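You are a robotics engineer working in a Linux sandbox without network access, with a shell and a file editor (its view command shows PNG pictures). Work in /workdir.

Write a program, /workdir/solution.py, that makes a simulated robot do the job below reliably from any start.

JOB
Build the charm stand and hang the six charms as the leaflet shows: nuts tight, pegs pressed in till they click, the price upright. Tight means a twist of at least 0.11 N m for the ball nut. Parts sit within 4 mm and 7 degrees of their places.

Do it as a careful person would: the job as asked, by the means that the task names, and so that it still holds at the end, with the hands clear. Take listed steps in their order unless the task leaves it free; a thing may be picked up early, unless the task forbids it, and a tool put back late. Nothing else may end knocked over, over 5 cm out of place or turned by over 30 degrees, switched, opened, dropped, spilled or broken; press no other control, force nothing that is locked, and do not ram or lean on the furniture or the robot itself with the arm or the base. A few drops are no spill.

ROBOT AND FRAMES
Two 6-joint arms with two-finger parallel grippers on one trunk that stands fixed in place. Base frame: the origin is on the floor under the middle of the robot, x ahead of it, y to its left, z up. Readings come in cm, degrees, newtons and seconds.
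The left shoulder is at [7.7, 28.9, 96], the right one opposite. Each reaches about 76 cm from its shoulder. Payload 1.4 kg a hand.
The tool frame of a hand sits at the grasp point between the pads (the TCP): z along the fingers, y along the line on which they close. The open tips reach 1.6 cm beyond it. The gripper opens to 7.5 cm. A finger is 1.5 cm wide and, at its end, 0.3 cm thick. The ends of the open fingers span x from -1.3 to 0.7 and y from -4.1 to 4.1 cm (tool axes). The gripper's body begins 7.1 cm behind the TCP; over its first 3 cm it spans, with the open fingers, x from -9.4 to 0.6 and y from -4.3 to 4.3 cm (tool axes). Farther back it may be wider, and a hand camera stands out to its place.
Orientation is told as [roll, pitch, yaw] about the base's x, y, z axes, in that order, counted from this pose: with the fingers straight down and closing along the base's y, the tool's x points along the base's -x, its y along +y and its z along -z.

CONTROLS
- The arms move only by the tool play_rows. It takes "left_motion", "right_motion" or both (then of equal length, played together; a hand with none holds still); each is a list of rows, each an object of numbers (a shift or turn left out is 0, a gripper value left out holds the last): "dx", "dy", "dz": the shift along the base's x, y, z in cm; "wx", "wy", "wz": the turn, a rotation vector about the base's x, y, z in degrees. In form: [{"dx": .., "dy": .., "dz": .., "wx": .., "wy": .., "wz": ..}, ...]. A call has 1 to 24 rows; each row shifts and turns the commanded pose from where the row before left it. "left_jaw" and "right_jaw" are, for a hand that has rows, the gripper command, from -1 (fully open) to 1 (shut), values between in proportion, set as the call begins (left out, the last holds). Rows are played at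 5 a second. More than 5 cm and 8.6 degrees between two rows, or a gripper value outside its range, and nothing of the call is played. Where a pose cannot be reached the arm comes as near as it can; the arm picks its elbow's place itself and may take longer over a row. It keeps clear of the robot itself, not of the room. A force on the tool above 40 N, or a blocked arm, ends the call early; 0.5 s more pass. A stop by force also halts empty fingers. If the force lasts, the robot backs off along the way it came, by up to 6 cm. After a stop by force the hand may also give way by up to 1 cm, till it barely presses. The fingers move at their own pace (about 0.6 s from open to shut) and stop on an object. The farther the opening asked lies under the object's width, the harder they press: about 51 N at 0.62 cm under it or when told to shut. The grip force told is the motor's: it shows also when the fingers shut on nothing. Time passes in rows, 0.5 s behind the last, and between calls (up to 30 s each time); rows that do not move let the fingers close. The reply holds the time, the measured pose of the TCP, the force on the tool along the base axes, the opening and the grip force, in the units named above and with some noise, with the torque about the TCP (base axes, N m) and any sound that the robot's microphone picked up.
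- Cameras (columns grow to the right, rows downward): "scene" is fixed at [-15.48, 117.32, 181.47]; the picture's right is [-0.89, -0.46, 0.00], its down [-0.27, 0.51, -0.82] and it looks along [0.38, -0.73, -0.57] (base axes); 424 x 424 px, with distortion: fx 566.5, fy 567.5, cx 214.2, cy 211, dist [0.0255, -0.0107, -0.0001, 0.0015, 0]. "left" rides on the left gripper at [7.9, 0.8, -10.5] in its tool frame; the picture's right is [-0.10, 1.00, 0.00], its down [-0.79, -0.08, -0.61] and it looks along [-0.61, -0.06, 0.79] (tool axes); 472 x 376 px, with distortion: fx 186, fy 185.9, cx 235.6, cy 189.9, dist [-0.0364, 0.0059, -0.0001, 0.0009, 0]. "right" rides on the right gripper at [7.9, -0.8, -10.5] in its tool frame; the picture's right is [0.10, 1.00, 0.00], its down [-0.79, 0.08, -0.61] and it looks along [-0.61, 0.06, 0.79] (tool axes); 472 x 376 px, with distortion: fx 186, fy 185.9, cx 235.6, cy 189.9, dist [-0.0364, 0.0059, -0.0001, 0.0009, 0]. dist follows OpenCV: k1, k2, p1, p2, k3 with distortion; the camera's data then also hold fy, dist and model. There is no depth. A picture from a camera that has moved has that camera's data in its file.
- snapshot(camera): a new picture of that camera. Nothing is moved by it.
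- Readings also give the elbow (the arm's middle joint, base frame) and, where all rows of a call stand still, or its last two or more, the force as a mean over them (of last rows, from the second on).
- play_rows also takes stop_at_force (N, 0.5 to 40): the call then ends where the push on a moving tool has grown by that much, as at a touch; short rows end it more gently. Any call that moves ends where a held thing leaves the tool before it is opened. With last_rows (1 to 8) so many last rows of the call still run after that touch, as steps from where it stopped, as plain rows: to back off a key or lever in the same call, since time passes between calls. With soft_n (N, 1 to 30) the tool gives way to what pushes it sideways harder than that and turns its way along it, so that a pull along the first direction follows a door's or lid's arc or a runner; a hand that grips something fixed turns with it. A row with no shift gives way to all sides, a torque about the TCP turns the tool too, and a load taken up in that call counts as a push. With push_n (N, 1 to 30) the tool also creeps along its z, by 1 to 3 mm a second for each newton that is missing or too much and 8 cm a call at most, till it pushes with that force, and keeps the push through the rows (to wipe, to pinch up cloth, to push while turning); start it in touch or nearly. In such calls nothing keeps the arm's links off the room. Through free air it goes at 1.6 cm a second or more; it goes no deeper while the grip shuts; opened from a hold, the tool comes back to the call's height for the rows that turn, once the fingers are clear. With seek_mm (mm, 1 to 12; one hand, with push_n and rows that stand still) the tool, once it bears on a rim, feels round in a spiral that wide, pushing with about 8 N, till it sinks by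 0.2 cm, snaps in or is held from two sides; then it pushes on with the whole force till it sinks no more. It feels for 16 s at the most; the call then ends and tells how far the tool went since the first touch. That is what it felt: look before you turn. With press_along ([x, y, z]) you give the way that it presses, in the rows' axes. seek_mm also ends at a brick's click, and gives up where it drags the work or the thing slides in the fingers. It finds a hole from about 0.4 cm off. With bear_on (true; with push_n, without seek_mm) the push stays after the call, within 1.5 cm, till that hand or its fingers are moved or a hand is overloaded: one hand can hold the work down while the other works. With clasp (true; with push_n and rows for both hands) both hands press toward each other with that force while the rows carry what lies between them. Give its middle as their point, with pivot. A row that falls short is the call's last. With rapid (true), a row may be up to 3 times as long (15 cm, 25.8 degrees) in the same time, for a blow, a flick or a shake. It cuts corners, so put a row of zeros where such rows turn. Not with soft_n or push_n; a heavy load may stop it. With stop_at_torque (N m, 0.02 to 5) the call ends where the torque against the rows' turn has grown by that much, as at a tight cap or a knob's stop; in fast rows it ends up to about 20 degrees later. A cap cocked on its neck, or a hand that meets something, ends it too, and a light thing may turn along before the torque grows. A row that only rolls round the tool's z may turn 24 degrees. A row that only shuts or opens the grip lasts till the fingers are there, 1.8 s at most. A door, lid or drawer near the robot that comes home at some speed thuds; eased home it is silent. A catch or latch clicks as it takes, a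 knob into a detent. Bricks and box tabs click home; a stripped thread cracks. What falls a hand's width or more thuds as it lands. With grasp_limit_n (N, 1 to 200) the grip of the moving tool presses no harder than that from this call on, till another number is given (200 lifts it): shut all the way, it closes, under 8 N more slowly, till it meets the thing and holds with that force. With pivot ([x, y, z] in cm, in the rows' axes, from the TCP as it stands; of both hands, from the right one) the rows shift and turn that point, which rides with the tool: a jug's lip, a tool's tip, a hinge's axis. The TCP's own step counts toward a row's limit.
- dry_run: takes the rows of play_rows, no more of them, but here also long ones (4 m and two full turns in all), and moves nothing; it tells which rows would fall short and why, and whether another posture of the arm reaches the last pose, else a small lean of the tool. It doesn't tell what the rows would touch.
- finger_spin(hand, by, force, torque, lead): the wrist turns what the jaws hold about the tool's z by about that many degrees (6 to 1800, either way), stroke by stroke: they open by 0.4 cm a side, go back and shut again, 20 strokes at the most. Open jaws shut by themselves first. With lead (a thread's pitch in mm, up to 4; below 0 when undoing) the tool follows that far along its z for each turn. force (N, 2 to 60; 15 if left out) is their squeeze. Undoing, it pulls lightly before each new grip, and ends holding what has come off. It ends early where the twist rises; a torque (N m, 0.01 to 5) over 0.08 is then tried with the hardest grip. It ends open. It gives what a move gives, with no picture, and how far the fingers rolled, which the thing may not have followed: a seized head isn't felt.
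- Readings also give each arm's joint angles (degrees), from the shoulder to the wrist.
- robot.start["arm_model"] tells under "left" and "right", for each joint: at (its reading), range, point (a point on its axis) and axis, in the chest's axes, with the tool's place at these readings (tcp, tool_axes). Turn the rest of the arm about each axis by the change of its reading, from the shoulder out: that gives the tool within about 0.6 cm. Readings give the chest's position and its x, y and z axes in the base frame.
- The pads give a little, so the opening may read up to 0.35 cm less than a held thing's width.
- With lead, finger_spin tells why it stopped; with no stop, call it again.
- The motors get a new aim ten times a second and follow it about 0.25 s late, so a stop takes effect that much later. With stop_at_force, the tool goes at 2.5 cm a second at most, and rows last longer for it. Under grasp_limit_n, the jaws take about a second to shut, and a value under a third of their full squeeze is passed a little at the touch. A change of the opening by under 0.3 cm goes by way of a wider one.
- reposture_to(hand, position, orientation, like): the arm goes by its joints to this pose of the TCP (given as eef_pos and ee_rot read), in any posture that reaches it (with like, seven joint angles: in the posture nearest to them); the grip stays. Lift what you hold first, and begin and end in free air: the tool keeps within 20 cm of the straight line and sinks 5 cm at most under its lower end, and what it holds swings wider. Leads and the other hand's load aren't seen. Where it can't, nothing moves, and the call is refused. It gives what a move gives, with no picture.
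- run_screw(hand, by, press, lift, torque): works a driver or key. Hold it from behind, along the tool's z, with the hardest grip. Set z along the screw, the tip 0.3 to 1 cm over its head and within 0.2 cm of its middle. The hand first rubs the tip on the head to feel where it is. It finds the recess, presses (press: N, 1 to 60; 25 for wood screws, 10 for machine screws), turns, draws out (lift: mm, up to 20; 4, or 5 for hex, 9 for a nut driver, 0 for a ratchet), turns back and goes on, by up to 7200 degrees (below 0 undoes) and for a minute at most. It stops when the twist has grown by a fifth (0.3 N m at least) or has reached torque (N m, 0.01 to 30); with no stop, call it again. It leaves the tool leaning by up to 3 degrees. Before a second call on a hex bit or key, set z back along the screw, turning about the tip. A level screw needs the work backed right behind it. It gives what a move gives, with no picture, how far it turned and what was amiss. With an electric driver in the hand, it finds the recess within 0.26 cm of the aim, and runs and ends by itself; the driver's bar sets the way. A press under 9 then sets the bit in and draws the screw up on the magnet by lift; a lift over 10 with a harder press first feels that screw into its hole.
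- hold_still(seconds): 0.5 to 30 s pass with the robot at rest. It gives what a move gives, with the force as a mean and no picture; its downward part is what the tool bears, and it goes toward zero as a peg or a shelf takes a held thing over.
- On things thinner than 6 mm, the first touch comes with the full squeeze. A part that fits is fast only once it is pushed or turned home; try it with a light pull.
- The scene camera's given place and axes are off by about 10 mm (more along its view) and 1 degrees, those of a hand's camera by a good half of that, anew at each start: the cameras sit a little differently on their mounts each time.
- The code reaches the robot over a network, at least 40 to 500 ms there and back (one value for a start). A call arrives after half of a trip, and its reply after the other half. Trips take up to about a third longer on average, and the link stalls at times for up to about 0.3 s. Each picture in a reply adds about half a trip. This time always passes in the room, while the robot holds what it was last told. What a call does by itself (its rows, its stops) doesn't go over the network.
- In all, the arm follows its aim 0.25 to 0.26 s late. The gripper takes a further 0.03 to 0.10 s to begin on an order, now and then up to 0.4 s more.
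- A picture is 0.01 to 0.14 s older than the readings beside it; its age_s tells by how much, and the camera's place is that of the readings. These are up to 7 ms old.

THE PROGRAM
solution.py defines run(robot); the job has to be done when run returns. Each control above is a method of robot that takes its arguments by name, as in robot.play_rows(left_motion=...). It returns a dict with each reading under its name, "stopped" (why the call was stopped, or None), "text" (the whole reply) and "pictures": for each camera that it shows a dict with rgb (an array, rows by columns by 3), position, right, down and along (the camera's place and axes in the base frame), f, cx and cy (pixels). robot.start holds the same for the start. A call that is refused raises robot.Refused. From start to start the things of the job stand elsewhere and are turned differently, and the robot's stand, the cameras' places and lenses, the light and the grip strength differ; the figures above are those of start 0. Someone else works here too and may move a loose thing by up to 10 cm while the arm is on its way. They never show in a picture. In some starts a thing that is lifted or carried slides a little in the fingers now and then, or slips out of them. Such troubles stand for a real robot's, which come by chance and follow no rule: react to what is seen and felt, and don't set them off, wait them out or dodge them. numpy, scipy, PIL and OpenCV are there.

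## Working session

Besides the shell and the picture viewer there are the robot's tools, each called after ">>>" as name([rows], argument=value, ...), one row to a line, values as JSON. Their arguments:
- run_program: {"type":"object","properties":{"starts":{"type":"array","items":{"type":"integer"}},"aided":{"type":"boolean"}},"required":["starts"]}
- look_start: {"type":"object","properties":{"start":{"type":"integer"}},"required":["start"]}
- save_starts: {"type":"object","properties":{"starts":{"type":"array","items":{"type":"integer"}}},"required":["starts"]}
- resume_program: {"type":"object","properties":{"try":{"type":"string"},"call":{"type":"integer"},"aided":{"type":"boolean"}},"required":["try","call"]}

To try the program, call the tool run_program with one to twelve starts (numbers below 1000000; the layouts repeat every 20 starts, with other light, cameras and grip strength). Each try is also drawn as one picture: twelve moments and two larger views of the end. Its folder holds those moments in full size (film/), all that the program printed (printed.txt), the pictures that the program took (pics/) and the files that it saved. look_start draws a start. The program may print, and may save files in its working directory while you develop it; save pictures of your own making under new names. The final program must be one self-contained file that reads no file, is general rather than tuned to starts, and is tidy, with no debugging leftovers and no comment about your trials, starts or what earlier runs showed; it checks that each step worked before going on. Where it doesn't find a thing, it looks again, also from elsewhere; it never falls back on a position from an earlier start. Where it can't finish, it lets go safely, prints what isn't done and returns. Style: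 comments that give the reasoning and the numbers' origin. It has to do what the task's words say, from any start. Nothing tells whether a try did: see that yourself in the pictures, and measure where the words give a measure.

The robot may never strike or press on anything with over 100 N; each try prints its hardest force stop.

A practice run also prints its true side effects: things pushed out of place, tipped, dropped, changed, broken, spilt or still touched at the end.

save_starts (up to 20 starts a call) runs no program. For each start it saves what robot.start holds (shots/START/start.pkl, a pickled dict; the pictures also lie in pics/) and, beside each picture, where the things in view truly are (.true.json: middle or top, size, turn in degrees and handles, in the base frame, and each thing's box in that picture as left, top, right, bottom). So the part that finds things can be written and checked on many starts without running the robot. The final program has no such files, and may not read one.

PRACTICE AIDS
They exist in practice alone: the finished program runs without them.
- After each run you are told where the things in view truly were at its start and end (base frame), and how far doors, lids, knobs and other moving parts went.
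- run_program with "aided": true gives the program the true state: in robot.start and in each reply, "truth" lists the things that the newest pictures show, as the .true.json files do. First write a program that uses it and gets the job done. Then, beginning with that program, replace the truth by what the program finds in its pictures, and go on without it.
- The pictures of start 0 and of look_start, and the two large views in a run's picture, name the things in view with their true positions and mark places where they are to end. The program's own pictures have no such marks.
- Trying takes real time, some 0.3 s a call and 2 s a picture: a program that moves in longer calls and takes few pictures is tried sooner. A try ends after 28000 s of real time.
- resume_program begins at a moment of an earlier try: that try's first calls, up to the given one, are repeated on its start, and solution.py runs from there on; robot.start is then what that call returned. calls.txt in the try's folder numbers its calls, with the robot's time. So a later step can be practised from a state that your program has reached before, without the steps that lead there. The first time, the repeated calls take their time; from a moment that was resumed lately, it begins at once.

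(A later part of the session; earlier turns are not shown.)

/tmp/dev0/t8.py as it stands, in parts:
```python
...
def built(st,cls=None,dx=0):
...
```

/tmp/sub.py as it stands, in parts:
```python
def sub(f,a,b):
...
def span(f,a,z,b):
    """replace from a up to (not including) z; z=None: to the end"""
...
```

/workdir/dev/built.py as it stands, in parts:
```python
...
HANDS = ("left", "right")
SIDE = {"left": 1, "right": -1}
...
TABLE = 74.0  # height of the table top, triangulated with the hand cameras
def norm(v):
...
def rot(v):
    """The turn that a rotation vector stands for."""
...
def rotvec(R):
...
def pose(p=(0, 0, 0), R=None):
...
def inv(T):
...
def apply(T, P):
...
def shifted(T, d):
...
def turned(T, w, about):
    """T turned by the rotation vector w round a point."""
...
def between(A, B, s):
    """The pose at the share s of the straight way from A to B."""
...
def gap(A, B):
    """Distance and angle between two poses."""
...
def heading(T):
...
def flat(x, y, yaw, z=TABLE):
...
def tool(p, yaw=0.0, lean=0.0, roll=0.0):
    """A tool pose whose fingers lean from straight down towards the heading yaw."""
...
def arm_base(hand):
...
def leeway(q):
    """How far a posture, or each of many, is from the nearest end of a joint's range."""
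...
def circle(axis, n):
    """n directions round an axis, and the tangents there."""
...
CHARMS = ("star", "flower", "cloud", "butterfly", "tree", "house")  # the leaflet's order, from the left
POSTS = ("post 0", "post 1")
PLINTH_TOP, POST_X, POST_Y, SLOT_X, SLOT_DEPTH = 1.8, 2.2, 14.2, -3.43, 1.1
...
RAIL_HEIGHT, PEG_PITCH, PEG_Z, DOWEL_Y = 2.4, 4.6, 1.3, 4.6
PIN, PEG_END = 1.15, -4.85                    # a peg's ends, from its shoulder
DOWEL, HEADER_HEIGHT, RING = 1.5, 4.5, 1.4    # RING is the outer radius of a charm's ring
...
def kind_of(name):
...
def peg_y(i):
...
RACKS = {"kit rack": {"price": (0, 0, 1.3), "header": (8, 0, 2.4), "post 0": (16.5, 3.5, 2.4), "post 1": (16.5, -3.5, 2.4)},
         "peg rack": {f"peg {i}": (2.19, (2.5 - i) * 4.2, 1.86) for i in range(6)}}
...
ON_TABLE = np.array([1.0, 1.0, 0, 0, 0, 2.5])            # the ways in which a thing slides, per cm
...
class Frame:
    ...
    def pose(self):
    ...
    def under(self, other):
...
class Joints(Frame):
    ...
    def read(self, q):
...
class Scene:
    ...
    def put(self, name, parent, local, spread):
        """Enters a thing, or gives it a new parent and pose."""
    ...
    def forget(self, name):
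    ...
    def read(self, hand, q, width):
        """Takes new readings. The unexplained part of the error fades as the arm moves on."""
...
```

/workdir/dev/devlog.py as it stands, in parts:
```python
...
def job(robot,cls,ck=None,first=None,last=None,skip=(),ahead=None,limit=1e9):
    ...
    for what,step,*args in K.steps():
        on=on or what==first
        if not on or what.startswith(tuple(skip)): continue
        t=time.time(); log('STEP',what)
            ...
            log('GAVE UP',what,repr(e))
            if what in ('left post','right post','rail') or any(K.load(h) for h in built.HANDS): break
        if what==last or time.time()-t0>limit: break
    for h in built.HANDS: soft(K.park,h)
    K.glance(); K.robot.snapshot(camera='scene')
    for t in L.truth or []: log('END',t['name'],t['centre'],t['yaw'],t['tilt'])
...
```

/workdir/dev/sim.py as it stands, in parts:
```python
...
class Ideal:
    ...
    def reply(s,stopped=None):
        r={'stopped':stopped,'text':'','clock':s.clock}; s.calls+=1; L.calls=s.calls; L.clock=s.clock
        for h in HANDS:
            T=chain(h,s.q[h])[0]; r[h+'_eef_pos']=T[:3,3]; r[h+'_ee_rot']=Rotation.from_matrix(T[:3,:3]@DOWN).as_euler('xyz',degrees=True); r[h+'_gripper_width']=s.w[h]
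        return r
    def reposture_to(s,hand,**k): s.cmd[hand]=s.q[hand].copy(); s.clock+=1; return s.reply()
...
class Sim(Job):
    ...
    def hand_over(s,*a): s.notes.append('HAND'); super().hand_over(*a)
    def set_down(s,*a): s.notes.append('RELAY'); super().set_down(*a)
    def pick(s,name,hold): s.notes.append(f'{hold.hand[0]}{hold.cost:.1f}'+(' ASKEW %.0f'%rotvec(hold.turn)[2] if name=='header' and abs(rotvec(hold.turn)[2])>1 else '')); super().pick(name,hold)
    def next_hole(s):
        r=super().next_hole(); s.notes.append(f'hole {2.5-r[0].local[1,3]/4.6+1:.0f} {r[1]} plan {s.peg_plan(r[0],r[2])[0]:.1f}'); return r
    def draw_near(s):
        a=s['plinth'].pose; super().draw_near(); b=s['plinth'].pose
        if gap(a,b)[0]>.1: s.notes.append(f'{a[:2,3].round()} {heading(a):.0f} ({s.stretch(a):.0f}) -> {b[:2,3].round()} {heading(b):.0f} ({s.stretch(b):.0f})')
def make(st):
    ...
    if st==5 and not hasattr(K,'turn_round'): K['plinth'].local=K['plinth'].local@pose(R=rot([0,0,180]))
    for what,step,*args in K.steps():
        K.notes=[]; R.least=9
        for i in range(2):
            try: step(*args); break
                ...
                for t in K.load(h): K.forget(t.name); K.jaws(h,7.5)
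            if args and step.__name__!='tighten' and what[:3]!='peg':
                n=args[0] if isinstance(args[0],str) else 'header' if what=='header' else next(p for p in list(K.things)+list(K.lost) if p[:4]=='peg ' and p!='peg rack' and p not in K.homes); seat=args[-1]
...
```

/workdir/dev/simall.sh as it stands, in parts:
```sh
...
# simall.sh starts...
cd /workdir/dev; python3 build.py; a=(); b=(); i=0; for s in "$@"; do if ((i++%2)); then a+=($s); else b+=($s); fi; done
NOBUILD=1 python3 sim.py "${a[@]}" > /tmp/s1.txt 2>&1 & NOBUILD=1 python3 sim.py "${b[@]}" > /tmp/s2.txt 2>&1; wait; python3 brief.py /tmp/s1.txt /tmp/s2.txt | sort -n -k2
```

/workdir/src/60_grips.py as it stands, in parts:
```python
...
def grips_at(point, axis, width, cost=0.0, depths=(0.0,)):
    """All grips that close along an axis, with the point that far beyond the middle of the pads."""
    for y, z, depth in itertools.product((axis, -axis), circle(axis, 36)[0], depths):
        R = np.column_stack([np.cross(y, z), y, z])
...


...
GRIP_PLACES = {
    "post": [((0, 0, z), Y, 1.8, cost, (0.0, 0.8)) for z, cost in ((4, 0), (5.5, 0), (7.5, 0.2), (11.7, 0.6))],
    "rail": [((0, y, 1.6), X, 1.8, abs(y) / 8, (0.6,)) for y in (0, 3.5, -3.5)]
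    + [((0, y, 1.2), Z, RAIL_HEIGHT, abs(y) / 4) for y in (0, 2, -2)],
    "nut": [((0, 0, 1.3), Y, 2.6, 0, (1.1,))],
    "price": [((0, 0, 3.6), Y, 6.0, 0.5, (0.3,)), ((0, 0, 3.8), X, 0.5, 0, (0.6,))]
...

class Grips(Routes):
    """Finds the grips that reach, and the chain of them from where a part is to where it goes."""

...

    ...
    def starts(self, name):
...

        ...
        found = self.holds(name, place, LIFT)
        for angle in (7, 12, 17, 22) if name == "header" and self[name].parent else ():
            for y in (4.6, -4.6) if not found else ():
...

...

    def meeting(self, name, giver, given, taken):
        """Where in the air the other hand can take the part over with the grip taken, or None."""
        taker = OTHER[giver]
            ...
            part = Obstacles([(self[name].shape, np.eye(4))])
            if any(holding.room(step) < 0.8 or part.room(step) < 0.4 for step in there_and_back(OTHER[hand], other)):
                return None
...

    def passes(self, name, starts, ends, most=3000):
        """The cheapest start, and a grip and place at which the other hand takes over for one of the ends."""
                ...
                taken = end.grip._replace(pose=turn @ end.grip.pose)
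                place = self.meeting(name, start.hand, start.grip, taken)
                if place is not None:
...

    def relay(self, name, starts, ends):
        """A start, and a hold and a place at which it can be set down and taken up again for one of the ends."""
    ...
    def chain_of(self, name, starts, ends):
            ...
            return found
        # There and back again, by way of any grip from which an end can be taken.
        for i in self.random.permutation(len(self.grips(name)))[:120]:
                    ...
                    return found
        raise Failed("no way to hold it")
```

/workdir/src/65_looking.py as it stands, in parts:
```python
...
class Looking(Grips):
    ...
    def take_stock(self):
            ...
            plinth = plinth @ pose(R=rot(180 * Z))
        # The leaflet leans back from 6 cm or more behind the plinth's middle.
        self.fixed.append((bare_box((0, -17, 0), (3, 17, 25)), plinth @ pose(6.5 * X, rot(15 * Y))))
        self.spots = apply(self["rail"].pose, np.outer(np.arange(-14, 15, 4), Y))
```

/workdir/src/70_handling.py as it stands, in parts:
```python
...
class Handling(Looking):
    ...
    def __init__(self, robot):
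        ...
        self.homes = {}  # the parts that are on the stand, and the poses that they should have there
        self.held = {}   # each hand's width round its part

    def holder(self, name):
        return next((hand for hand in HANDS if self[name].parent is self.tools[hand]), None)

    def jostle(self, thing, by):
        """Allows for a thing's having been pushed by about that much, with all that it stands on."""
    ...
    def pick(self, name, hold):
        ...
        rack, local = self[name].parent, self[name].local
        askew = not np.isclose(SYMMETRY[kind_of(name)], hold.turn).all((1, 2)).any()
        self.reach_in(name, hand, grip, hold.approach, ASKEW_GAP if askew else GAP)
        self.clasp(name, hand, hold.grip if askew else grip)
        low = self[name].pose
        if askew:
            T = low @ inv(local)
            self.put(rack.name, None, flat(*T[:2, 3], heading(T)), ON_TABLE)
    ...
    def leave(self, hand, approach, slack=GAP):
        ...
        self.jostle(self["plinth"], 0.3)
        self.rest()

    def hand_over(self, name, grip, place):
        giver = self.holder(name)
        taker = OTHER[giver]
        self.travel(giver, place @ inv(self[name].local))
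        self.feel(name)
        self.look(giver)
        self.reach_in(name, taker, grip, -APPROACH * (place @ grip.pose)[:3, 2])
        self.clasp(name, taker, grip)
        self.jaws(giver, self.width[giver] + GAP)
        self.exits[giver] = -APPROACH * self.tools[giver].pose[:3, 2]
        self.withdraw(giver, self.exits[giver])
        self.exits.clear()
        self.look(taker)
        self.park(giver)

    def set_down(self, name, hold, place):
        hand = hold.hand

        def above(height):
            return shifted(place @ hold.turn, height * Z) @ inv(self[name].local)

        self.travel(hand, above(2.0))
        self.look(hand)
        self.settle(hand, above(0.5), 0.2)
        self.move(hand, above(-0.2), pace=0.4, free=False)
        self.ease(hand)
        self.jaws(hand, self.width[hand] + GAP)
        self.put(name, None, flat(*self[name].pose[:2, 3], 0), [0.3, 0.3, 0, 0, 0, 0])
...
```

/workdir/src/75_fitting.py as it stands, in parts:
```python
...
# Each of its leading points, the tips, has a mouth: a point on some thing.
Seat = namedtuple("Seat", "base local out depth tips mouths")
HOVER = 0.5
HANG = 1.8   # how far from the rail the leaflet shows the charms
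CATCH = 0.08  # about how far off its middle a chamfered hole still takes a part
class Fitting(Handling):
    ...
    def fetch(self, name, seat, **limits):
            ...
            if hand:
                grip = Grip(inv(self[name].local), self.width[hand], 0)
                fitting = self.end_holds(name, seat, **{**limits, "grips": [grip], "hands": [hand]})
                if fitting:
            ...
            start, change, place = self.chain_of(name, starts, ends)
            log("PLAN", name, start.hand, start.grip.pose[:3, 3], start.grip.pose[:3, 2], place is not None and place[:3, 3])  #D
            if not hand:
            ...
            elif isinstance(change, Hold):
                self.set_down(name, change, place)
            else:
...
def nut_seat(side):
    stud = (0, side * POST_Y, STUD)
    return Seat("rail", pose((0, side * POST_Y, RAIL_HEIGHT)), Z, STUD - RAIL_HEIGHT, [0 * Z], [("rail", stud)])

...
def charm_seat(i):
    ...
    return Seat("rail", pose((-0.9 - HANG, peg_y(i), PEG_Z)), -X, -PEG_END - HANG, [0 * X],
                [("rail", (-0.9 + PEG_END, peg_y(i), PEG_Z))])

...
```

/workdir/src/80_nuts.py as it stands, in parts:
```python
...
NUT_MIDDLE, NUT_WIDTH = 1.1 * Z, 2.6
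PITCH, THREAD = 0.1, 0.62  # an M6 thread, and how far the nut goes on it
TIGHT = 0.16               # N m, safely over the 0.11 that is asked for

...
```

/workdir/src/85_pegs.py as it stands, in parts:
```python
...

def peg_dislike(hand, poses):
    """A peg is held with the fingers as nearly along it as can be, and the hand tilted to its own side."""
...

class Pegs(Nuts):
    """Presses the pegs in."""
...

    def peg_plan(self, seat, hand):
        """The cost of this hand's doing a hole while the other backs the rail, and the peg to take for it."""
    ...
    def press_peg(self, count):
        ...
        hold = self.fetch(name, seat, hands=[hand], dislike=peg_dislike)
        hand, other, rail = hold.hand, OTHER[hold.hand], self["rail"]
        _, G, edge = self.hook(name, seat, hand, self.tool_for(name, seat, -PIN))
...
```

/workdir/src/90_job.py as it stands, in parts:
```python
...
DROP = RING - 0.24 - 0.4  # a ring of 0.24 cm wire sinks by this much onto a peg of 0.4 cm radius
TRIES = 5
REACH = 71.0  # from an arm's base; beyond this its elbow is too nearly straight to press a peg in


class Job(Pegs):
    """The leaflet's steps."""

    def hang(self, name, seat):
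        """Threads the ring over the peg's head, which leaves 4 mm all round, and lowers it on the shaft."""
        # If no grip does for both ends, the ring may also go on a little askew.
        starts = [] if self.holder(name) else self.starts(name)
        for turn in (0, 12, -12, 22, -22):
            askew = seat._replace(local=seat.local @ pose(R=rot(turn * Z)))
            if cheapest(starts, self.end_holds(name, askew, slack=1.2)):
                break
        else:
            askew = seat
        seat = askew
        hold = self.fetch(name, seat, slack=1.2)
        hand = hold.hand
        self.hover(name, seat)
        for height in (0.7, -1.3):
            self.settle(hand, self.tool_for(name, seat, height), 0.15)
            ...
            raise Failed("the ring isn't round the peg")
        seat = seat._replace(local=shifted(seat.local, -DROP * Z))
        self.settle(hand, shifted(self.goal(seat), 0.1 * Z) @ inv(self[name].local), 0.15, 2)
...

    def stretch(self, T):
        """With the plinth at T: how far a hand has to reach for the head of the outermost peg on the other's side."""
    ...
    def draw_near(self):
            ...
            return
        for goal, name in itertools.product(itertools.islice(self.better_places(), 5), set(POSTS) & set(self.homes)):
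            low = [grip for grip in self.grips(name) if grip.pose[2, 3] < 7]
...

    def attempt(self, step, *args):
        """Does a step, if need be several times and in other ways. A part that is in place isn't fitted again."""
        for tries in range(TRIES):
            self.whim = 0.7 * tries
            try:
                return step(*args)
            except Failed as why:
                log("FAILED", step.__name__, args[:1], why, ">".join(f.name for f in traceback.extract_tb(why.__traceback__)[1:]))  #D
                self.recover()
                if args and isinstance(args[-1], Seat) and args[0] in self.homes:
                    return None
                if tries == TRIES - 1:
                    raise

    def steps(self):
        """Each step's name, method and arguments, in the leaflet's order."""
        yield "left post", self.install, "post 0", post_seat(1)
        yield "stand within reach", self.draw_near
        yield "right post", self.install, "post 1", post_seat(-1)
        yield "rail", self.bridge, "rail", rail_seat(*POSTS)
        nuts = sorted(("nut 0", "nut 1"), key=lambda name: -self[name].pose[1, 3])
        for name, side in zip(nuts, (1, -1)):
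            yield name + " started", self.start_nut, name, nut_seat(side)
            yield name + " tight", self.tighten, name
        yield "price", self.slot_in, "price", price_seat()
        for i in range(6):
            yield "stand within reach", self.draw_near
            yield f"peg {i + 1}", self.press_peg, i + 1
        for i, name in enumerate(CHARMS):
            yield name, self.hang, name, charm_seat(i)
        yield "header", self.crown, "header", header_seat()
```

View /workdir/v/a.png

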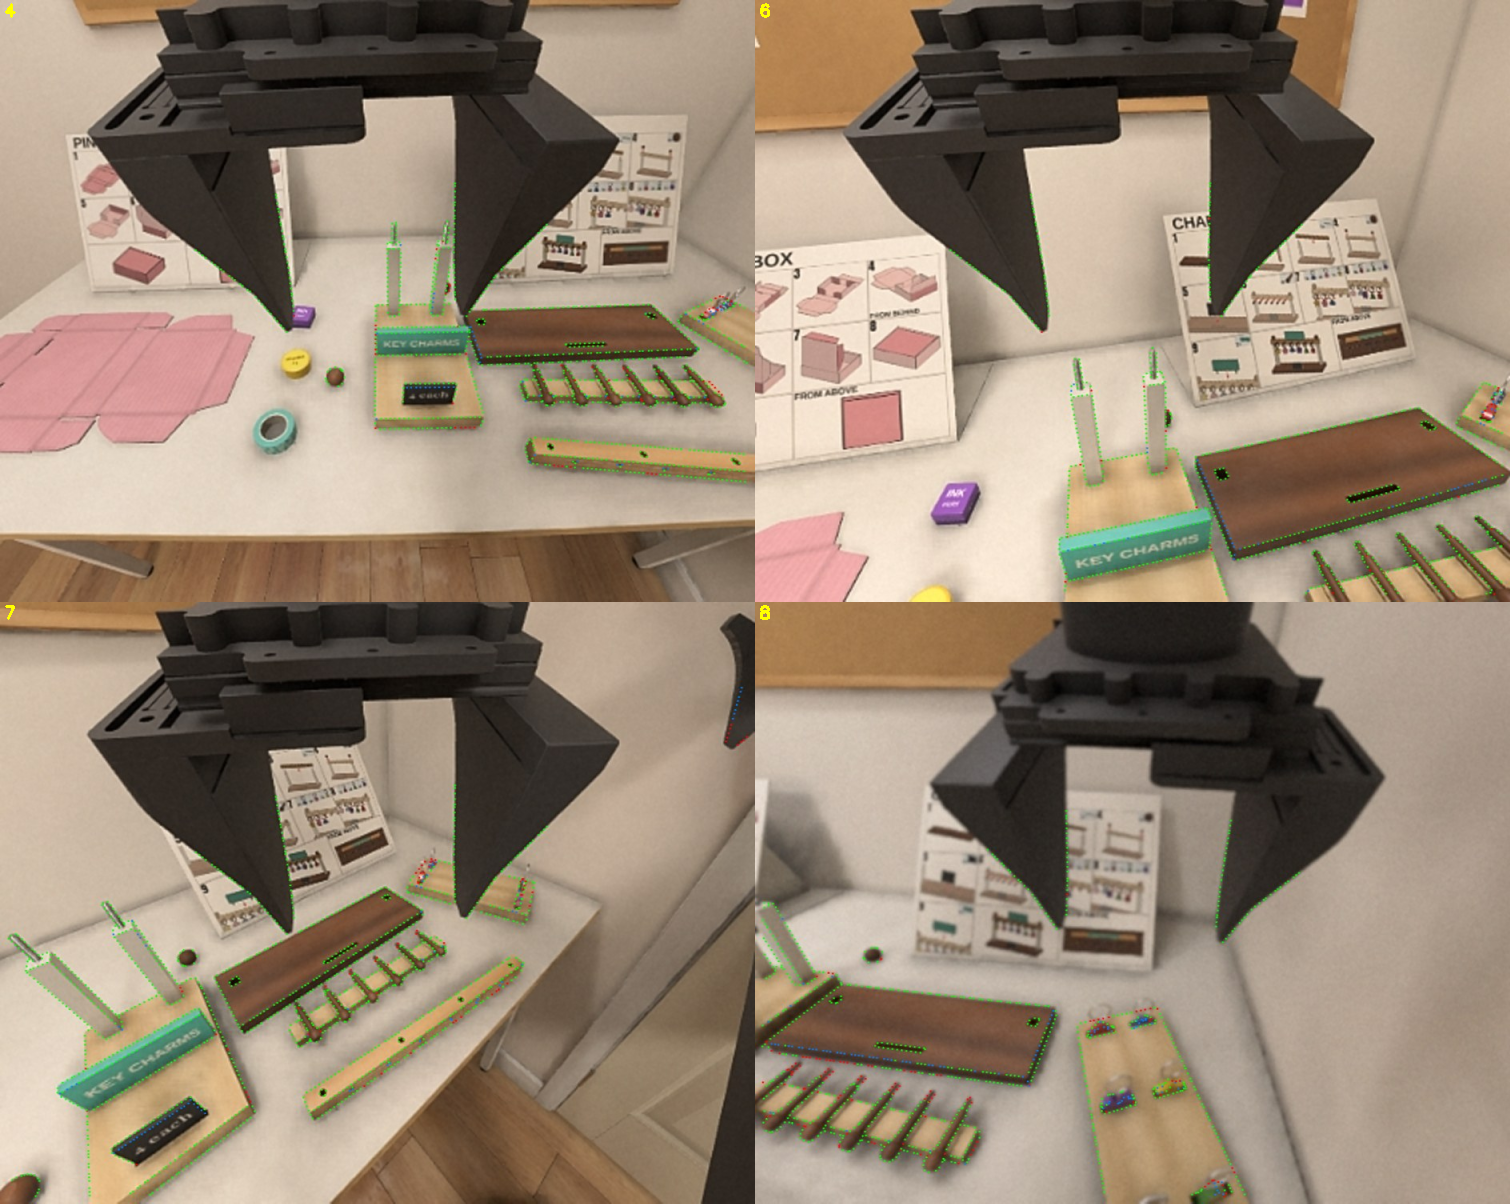

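```bash
cd /workdir; cat > /tmp/p5.py <<'EOF'
import sys; sys.path.insert(0,'/workdir/dev')
from sub import *
# grips
sub('60_grips.py','''    "post": [((0, 0, z), Y, 1.8, cost, (0.0, 0.8)) for z, cost in ((4, 0), (5.5, 0), (7.5, 0.2), (11.7, 0.6))],''',
'''    "post": [((0, 0, z), Y, 1.8, cost, (0.0, 0.8)) for z, cost in ((4, 0), (5.5, 0), (6.6, 0.1), (7.5, 0.2), (11.9, 0.6))],''')
sub('60_grips.py','''    "nut": [((0, 0, 1.3), Y, 2.6, 0, (1.1,))],''','''    "nut": [((0, 0, 1.3), Y, 2.6, 0, (1.1,)), ((0, 0, 1.45), rot(15 * X) @ Y, 2.6, 2, (1.1,))],''')
sub('60_grips.py','circle(axis, 36)[0], depths):','circle(axis, 72 if 0 < abs(axis[2]) < 0.5 else 36)[0], depths):')
sub('60_grips.py','for angle in (7, 12, 17, 22) if','for angle in (7, 12, 17, 22, 26) if')
sub('60_grips.py','''    def meeting(self, name, giver, given, taken):
        """Where in the air the other hand can take the part over with the grip taken, or None."""''','''    def meeting(self, name, giver, given, taken, margin):
        """Where in the air the other hand can take the part over with the grip taken, or None."""''')
sub('60_grips.py','holding.room(step) < 0.8 or','holding.room(step) < margin or')
sub('60_grips.py','def passes(self, name, starts, ends, most=3000):','def passes(self, name, starts, ends, most=3000, margin=0.8):')
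sub('60_grips.py','start.hand, start.grip, taken)','start.hand, start.grip, taken, margin)')
span('60_grips.py','    def relay(self','        # There and back again','''    def resting_places(self, name):
        """Where a nut or a peg can be left for a moment: on what, and its pose there."""
        if kind_of(name) == "nut":
            return [(None, pose(spot)) for spot in self.spots[self.clearance(self.spots + Z, [self[name]]) > 4]]
        rack = self["peg rack"]
        taken = [peg.local[1, 3] for peg in self.family(rack)[1:]]
        return [(rack, pose(p)) for p in RACKS["peg rack"].values() if all(abs(p[1] - y) > 1 for y in taken)]

    def relay(self, name, starts, ends):
        """A start, and a hold and a place at which it can be set down and taken up again for one of the ends."""
        best = np.inf, None
        for base, local in self.resting_places(name):
            place = base.pose @ local if base else local
            pairs = [cheapest(holds, self.holds(name, place, LIFT, grips_of(holds))) if holds else None for holds in (starts, ends)]
            if all(pairs):
                cost = sum(hold.cost for pair in pairs for hold in pair)
                best = min(best, (cost, (*pairs[0], (base, local))), key=lambda pair: pair[0])
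        return best[1]

    def chain_of(self, name, starts, ends):
        """The hold to begin with, and the first change of grip after it with its place, if one is needed."""
        direct = cheapest(starts, ends)
        if direct:
            return direct[0], None, None
        # Nuts and pegs are too small for four fingers.
        found = (self.relay if kind_of(name) in ("nut", "peg") else self.passes)(name, starts, ends)
        if found:
            return found
''')
sub('60_grips.py','''        raise Failed("no way to hold it")''','''        found = self.passes(name, starts, ends, margin=0.35)
        if not found:
            raise Failed("no way to hold it")
        return found''')
sub('60_grips.py','''class Grips(Routes):''','''def grips_of(holds):
    return list({id(hold.grip): hold.grip for hold in holds}.values())


class Grips(Routes):''')
sub('75_fitting.py','''            log("PLAN", name, start.hand, start.grip.pose[:3, 3], start.grip.pose[:3, 2], place is not None and place[:3, 3])  #D''','''            log("PLAN", name, start.hand, start.grip.pose[:3, 3], start.grip.pose[:3, 2], type(change).__name__)  #D''')
sub('75_fitting.py','self.set_down(name, change, place)','self.set_down(name, change, *place)')
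span('70_handling.py','    def set_down',None,'''    def set_down(self, name, hold, base, local):
        hand = hold.hand

        def above(height):
            return shifted((base.pose @ local if base else local) @ hold.turn, height * Z) @ inv(self[name].local)

        self.travel(hand, above(2.0))
        self.feel(name)
        for height in (0.9, 0.3):
            self.look(hand)
            self.settle(hand, above(height), 0.12)
        self.move(hand, above(-0.2), pace=0.4, free=False)
        self.ease(hand)
        self.jaws(hand, self.width[hand] + GAP)
        self.put(name, base, local if base else flat(*self[name].pose[:2, 3], 0), [0.3, 0.3, 0, 0, 0, 0])
        self.withdraw(hand, hold.approach)
        self.look(hand)
        self.park(hand)

    def lay_down(self, hand):
        """Lets go of the hand's load where it lies lowest on a free part of the table."""
        obstacles, back = self.obstacles([hand]), inv(self.tools[hand].pose)
        load = [(thing.shape, back @ thing.pose) for thing in self.load(hand)]
        options = []
        for spot, *angles in itertools.product(self.spots[::2], range(-90, 91, 30), range(0, 91, 15), range(-90, 91, 30)):
            T = tool(spot, *angles)
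            part = [(shape, T @ local) for shape, local in load]
            heights = [apply(B, shape.corners)[:, 2] for shape, B in part + self.gripper(hand, T, self.width[hand] + GAP)]
            rise = TABLE + 0.4 - np.concatenate(heights).min()
            options.append((heights[0].mean() + rise, shifted(T, rise * Z)))
        for _, T in sorted(options, key=lambda option: option[0]):
            q = self.aim_at(hand, T)
            if leeway(q) > 8 and obstacles.room(self.arm(hand, q, OPEN)[:3] + [(shape, T @ local) for shape, local in load]) > 0.3:
                self.travel(hand, shifted(T, LIFT))
                self.withdraw(hand, -LIFT, 0.6)
                self.jaws(hand, self.width[hand] + GAP)
                self.forget(self.load(hand)[0].name)
                return self.withdraw(hand, 2 * LIFT)
        raise Failed("no room to lay it down")
''')
sub('70_handling.py','''        askew = not np.isclose(SYMMETRY[kind_of(name)], hold.turn).all((1, 2)).any()
''','''        askew = 0 if np.isclose(SYMMETRY[kind_of(name)], hold.turn).all((1, 2)).any() else rotvec(hold.turn)[2]
        self.origins[name] = rack, local
''')
sub('70_handling.py','''        low = self[name].pose
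        if askew:
''','''        if abs(askew) > 20:
            # The rack mustn't stay turned so far. Drawn nearer, it can be turned back by part of the way.
            T = self.tools[hand].pose
            T = turned(shifted(T, -3.3 * rack.pose[:3, 0]), -np.sign(askew) * 9 * Z, T[:3, 3])
            self.move(hand, T, pace=0.6, within=np.inf, free=False)
        low = self[name].pose
        if askew:
''')
sub('70_handling.py','''        self.held = {}   # each hand's width round its part
''','''        self.held = {}   # each hand's width round its part
        self.origins = {}  # on what each part was, and where, before it was picked up
''')
# leaflet
sub('65_looking.py','''        # The leaflet leans back from 6 cm or more behind the plinth's middle.
        self.fixed.append((bare_box((0, -17, 0), (3, 17, 25)), plinth @ pose(6.5 * X, rot(15 * Y))))''','''        # The leaflet leans back from 6 cm or more behind the plinth's middle, and behind any nut that lies there.
        nuts = apply(inv(plinth), [self[name].pose[:3, 3] for name in LOOSE[5:]])
        behind = max([6.5] + [x + 5 for x, y, _ in nuts if abs(y) < 21])
        self.fixed.append((bare_box((0, -17, 0), (3, 17, 25)), plinth @ pose(behind * X, rot(15 * Y))))''')
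# verification and finding
sub('75_fitting.py','''  #D
        self.rest()

    def sink(''','''  #D
        self.rest()
        if self[name].seen > 15 and self[name].agreement < 0.2 and kind_of(name) != "peg":
            del self.homes[name]
            self.forget(name)
            raise Failed("it hasn't stayed")

    def shows(self, name, base, local):
        """Whether a close look finds a part at that pose; if so, it is entered there."""
        thing = self.put(name, base, local, [0.3, 0.3, 0.1, 1, 1, 1] if base else 0.5 * ON_TABLE)
        for hand in sorted(HANDS, key=lambda hand: norm(thing.pose[:3, 3] - arm_base(hand))):
            self.watch(hand, thing, self.root(thing), [0 * X])
            self.look(hand)
            log("  SHOWS", name, base and base.name, thing.seen, thing.agreement)  #D
            if thing.seen > 15:
                break
        if thing.seen > 8 and thing.agreement > 0.35:
            return True
        self.forget(name)
        return False

    def find(self, name, seat):
        """Looks for a part that has got away: in its seat, and where it came from."""
        if seat and self.shows(name, self[seat.base], shifted(seat.local, seat.settles * Z)):
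            self.homes[name] = shifted(seat.local, min(seat.settles, 0) * Z)
        elif not self.shows(name, *self.origins[name]):
            raise Failed(f"the {name} is lost")

    def sink(''')
sub('75_fitting.py','''Seat = namedtuple("Seat", "base local out depth tips mouths")''','''# Let go there, it settles by so much.
Seat = namedtuple("Seat", "base local out depth tips mouths settles", defaults=[0.0])''')
sub('75_fitting.py','''[0 * Z], [("rail", stud)])''','''[0 * Z], [("rail", stud)], THREAD)''')
sub('75_fitting.py','''(-0.9 + PEG_END, peg_y(i), PEG_Z))])''','''(-0.9 + PEG_END, peg_y(i), PEG_Z))], -DROP)''')
sub('75_fitting.py','''HANG = 1.8 ''','''PITCH, THREAD = 0.1, 0.62  # the studs' M6 thread, and how far a nut goes on it
DROP = RING - 0.24 - 0.4  # a ring of 0.24 cm wire sinks by this much onto a peg of 0.4 cm radius
HANG = 1.8 ''')
sub('80_nuts.py','''PITCH, THREAD = 0.1, 0.62  # an M6 thread, and how far the nut goes on it
TIGHT = 0.16               #''','''TIGHT = 0.16  #''')
# pegs
span('85_pegs.py','def peg_dislike','class Pegs','''def tilting(tilt):
    """A peg is held with the fingers as nearly along it as can be, and the hand tilted so far to its own side."""
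    return lambda hand, poses: 3 * (1 - poses[..., 0, 2]) + 2 * np.abs(poses[..., 2, 1] + tilt * SIDE[hand])


''')
span('85_pegs.py','    def peg_plan','        hand, other, rail = hold.hand','''    def pressing(self, name, seat, hand, grips):
        """The cost, and the hand's tilt, of pressing a peg into a hole in one of these grips while the other hand backs the rail."""
        for tilt in (0.8, 1.0, 0.4, 0.0):
            for end in self.end_holds(name, seat, hands=[hand], grips=grips, dislike=tilting(tilt))[:1]:
                cost = end.cost + self.hook(name, seat, hand, self.goal(seat) @ end.turn @ end.grip.pose)[0]
                if np.isfinite(cost):
                    return cost + abs(tilt - 0.8), tilt
        return 99.0, 0.0

    def next_hole(self):
        """The seat, peg, hand and tilt to go on with. A hand reaches only some pegs and holes, so all are shared out at once."""
        spare = [name for name in RACKS["peg rack"] if name not in self.homes]
        done = [T[1, 3] for name, T in self.homes.items() if kind_of(name) == "peg"]
        seats = [peg_seat(i) for i in range(6) if peg_y(i) not in done]
        picks = [[Hold(0, self.holder(name), self.grip_on(name), None, None)] if self.holder(name) else self.starts(name) for name in spare]
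        grips = grips_of(sum(picks, []))
        fits = np.array([[self.pressing(spare[0], seat, hand, grips) for hand in HANDS] for seat in seats])
        # A peg that the hand can't reach has to be brought nearer by the other one.
        takes = np.array([[min([hold.cost for hold in holds if hold.hand == hand], default=9) for hand in HANDS] for holds in picks])
        costs = fits[:, None, :, 0] + takes
        pairs = list(zip(*linear_sum_assignment(costs.min(2))))
        log("  peg plans", fits[..., 0].T.round(1).tolist(), takes.T.round(1).tolist())  #D
        # The outer holes come first, while the hands have most room.
        i, j = next((pair for pair in pairs if self.holder(spare[pair[1]])), max(pairs[0], pairs[-1], key=lambda pair: costs[pair].min()))
        k = costs[i, j].argmin()
        if costs[i, j, k] > 99:
            raise NoWay("out of reach")
        return seats[i], spare[j], HANDS[k], fits[i, k, 1]

    def press_peg(self, count):
        """Sees to it that so many pegs are in."""
        if sum(kind_of(name) == "peg" for name in self.homes) >= count:
            return
        seat, name, hand, tilt = self.next_hole()
        hold = self.fetch(name, seat, hands=[hand], dislike=tilting(tilt))
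''')
sub('75_fitting.py','''                grip = Grip(inv(self[name].local), self.width[hand], 0)
''','''                grip = self.grip_on(name)
''')
sub('70_handling.py','''    def jostle(self''','''    def grip_on(self, name):
        return Grip(inv(self[name].local), self.width[self.holder(name)], 0)

    def jostle(self''')
# job
span('90_job.py','DROP = ','class Job','''TRIES = 5
ASKEW = (0, 6, -6, 12, -12, 22, -22)  # how far from square a ring may go on


def peg_stretch(T):
    """With the plinth at T: by how much the farthest peg's head is too far for a hand to press it in."""
    heads = {hand: apply(T, (POST_X + PEG_END - 1.5, -SIDE[hand] * peg_y(0), 0)) for hand in HANDS}
    return max(norm((head - arm_base(hand))[:2]) for hand, head in heads.items()) - 71


def charm_stretch(T):
    """The same for the right wrist, which has to be squarely 12 cm before the ring on the leftmost peg."""
    return norm((apply(T, (POST_X - 0.9 - HANG - 12.2, peg_y(0), 0)) - arm_base("right"))[:2]) - 58


''')
span('90_job.py','        # If no grip does for both ends','        hold = self.fetch(name, seat, slack=1.2)','''        # If no grip does for both ends, the ring may also go on a little askew.
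        hand = self.holder(name)
        starts = [] if hand else self.starts(name)
        options = []
        for turn in ASKEW:
            askew = seat._replace(local=seat.local @ pose(R=rot(turn * Z)))
            ends = self.end_holds(name, askew, slack=1.2, **dict(grips=[self.grip_on(name)], hands=[hand]) if hand else {})
            options.append((bool(ends if hand else cheapest(starts, ends)), any(end.hand == "right" for end in ends), askew))
            if options[-1][0]:
                break
        seat = max(options, key=lambda option: option[:2])[2]
        log("  askew", heading(seat.local))  #D
''')
sub('90_job.py','shifted(seat.local, -DROP * Z))','shifted(seat.local, seat.settles * Z))')
span('90_job.py','    def stretch(self, T):','        for goal, name in itertools','''    def better_places(self, stretch):
        """Poses, the best first, to which the stand can slide and be easier to reach."""
        plinth = self["plinth"]
        here = plinth.pose
        others = Obstacles(self.fixed[4:] + [(t.shape, t.pose) for t in self.things.values() if not t.under(plinth)])
        least = others.room([(plinth.shape, here)], 1.3) - 0.1
        places = [flat(here[0, 3] + dx, here[1, 3] + dy, heading(here) + turn)
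                  for dx in range(-12, 4) for dy in range(-12, 13) for turn in range(-12, 13, 3)]
        costs = np.array([max(stretch(T), -3) + 0.2 * norm(gap(T, here) * np.array([1, 0.3])) for T in places])
        for i in np.argsort(costs)[:(costs < stretch(here) - 0.5).sum()]:
            if all(others.room([(plinth.shape, between(here, places[i], share))], 2) > least for share in (1, 0.7, 0.4, 0.2)):
                yield places[i]

    def draw_near(self, stretch):
        """Slides the stand by one of its posts to where the hands reach it well."""
        plinth = self["plinth"]
        if stretch(plinth.pose) < 0:
            return
''')
sub('90_job.py','self.better_places(), 5)','self.better_places(stretch), 5)')
sub('90_job.py','set(POSTS) & set(self.homes)):','[post for post in POSTS if post in self.homes]):')
span('90_job.py','    def attempt(',None,'''    def attempt(self, step, *args):
        """Does a step, if need be several times and in other ways. A part that is in place isn't fitted again."""
        seat = args[-1] if isinstance(args[-1], Seat) else None
        for tries in range(TRIES):
            self.whim = 0.7 * tries
            try:
                for name in list(self.lost):
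                    self.find(name, seat)
                return None if seat and args[0] in self.homes else step(*args)
            except Failed as why:
                log("FAILED", step.__name__, args[:1], why, ">".join(f.name for f in traceback.extract_tb(why.__traceback__)[1:]))  #D
                self.recover()
                if tries == TRIES - 1:
                    raise

    def steps(self):
        """Each step's name, method and arguments, in the leaflet's order."""
        yield "left post", self.install, "post 0", post_seat(1)
        yield None, self.draw_near, peg_stretch
        yield "right post", self.install, "post 1", post_seat(-1)
        yield "rail", self.bridge, "rail", rail_seat(*POSTS)
        nuts = sorted(("nut 0", "nut 1"), key=lambda name: -self[name].pose[1, 3])
        for name, side in zip(nuts, HANDS):
            yield side + " nut on", self.start_nut, name, nut_seat(SIDE[side])
            yield side + " nut tight", self.tighten, name
        yield "price", self.slot_in, "price", price_seat()
        for i in range(6):
            yield None, self.draw_near, peg_stretch
            yield f"peg {i + 1}", self.press_peg, i + 1
        yield None, self.draw_near, charm_stretch
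        for i, name in enumerate(CHARMS):
            yield name, self.hang, name, charm_seat(i)
        yield "header", self.crown, "header", header_seat()

    def finish(self):
        """Leaves both hands empty and clear, and returns the parts that are then seen not to be in place."""
        for hand in HANDS:
            with contextlib.suppress(Failed):
                if self.load(hand):
                    self.lay_down(hand)
        for hand in HANDS * 2:
            with contextlib.suppress(Failed):
                self.park(hand)
        self.glance()
        return [name for name in self.homes if self[name].seen > 15 and self[name].agreement < 0.15]


def run(robot):
    job = Job(robot)
    try:
        job.survey()
    except Failed as why:
        print(f"Nothing is done: {why}.")
        return
    steps = list(job.steps())
    try:
        while steps:
            job.attempt(*steps[0][1:])
            del steps[0]
    except Failed as why:
        print(f"Not done ({why}):", ", ".join(what for what, *_ in steps if what))
    astray = job.finish()
    if astray:
        print("Not in place at the end:", ", ".join(astray))
    elif not steps:
        print("The stand is built and the charms are hung.")
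''')
EOF
python3 /tmp/p5.py && python3 - <<'EOF'
import re
s=open('/workdir/dev/sim.py').read()
s=s.replace("s.notes.append(f'hole {2.5-r[0].local[1,3]/4.6+1:.0f} {r[1]} plan {s.peg_plan(r[0],r[2])[0]:.1f}')","s.notes.append(f'hole {2.5-r[0].local[1,3]/4.6+1:.0f} {r[1]} tilt {r[3]} plan {s.pressing(r[1],r[0],r[2],grips_of(s.starts(r[1])))[0] if not s.holder(r[1]) else 0:.1f}')")
s=s.replace("def draw_near(s):","def draw_near(s,f):").replace("super().draw_near()","super().draw_near(f)").replace("s.stretch(a):.0f","f(a):.1f").replace("s.stretch(b):.0f","f(b):.1f")
s=s.replace("    for what,step,*args in K.steps():\n","    for what,step,*args in K.steps():\n        what=what or 'DRAW'\n")
s=s.replace("if args and step.__name__!='tighten' and what[:3]!='peg':","if isinstance(args[-1],Seat):").replace("            for h in HANDS:\n                for t in K.load(h): K.forget(t.name); K.jaws(h,7.5)\n","            if any(K.load(h) for h in HANDS) and what[:3]=='peg': break\n            for h in HANDS:\n                for t in K.load(h): K.forget(t.name); K.jaws(h,7.5)\n")
s=s.replace("    def next_hole(s):","    def let_go(s,name,seat,*a,**k):\n        if name in CHARMS and abs(heading(seat.local))>1: s.notes.append('ASKEW %.0f'%heading(seat.local))\n        super().let_go(name,seat,*a,**k)\n    def next_hole(s):")
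open('/workdir/dev/sim.py','w').write(s)
s=open('/workdir/dev/devlog.py').read()
s=s.replace("        on=on or what==first\n","        what=what or 'draw'; on=on or what==first\n").replace("if what in ('left post','right post','rail') or any(K.load(h) for h in built.HANDS): break","break")
s=s.replace("    for h in built.HANDS: soft(K.park,h)\n    K.glance(); K","    log('ASTRAY',K.finish()); K")
open('/workdir/dev/devlog.py','w').write(s)
EOF
cat dev/brief.py; sed -i 's/| sort -n -k2//' dev/simall.sh; dev/simall.sh 0 16 9 11 | cut -c1-900
```

```text
import sys,re
for f in sys.argv[1:]:
  for l in open(f):
    if not l.startswith('=='): print(l.rstrip()[:200]); continue
    h,b=l.rstrip().split(':',1); P=b.split(' | ')
    pl=[float(x) for x in re.findall(r'plan ([0-9.inf]+)',b)]
    print(h,'pegmax',max(pl,default=0),'hands',b.count('HAND'),' | '.join(re.sub(r'( FAILED [^@]*@\S+)(.*?)\1',r'\1 x2',p)[:170] for p in P if re.search('FAILED|ROOM|DRAW|RELAY|ASKEW|HAND HAND',p)))
== 16 calls 397 looks 242 clock 1217 cpu 97 pegmax 4.7 hands 2 right nut on: FAILED no way to hold it @start_nut>fetch>chain_of x2 | header: l1.8 HAND FAILED no free way @crown>fetch>hand_over>hand_over>park>route>route
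== 11 calls 381 looks 236 clock 1166 cpu 83 pegmax 6.2 hands 2 header: FAILED no way to hold it @crown>fetch>chain_of x2
== 0 calls 431 looks 251 clock 1295 cpu 88 pegmax 5.4 hands 3 DRAW: [65. -7.] 1 (2.2) -> [61. -5.] -5 (-3.3)
== 9 calls 403 looks 241 clock 1224 cpu 94 pegmax 5.5 hands 2 star: r0.3 FAILED no way to hold it @hang>fetch>chain_of x2 | flower: r1.5 ASKEW 6 | cloud: r0.3 ASKEW 6 | house: r0.3 FAILED no free way @hang>fetch>pick>pick>reach_in>travel>travel>route>route r0.3
```

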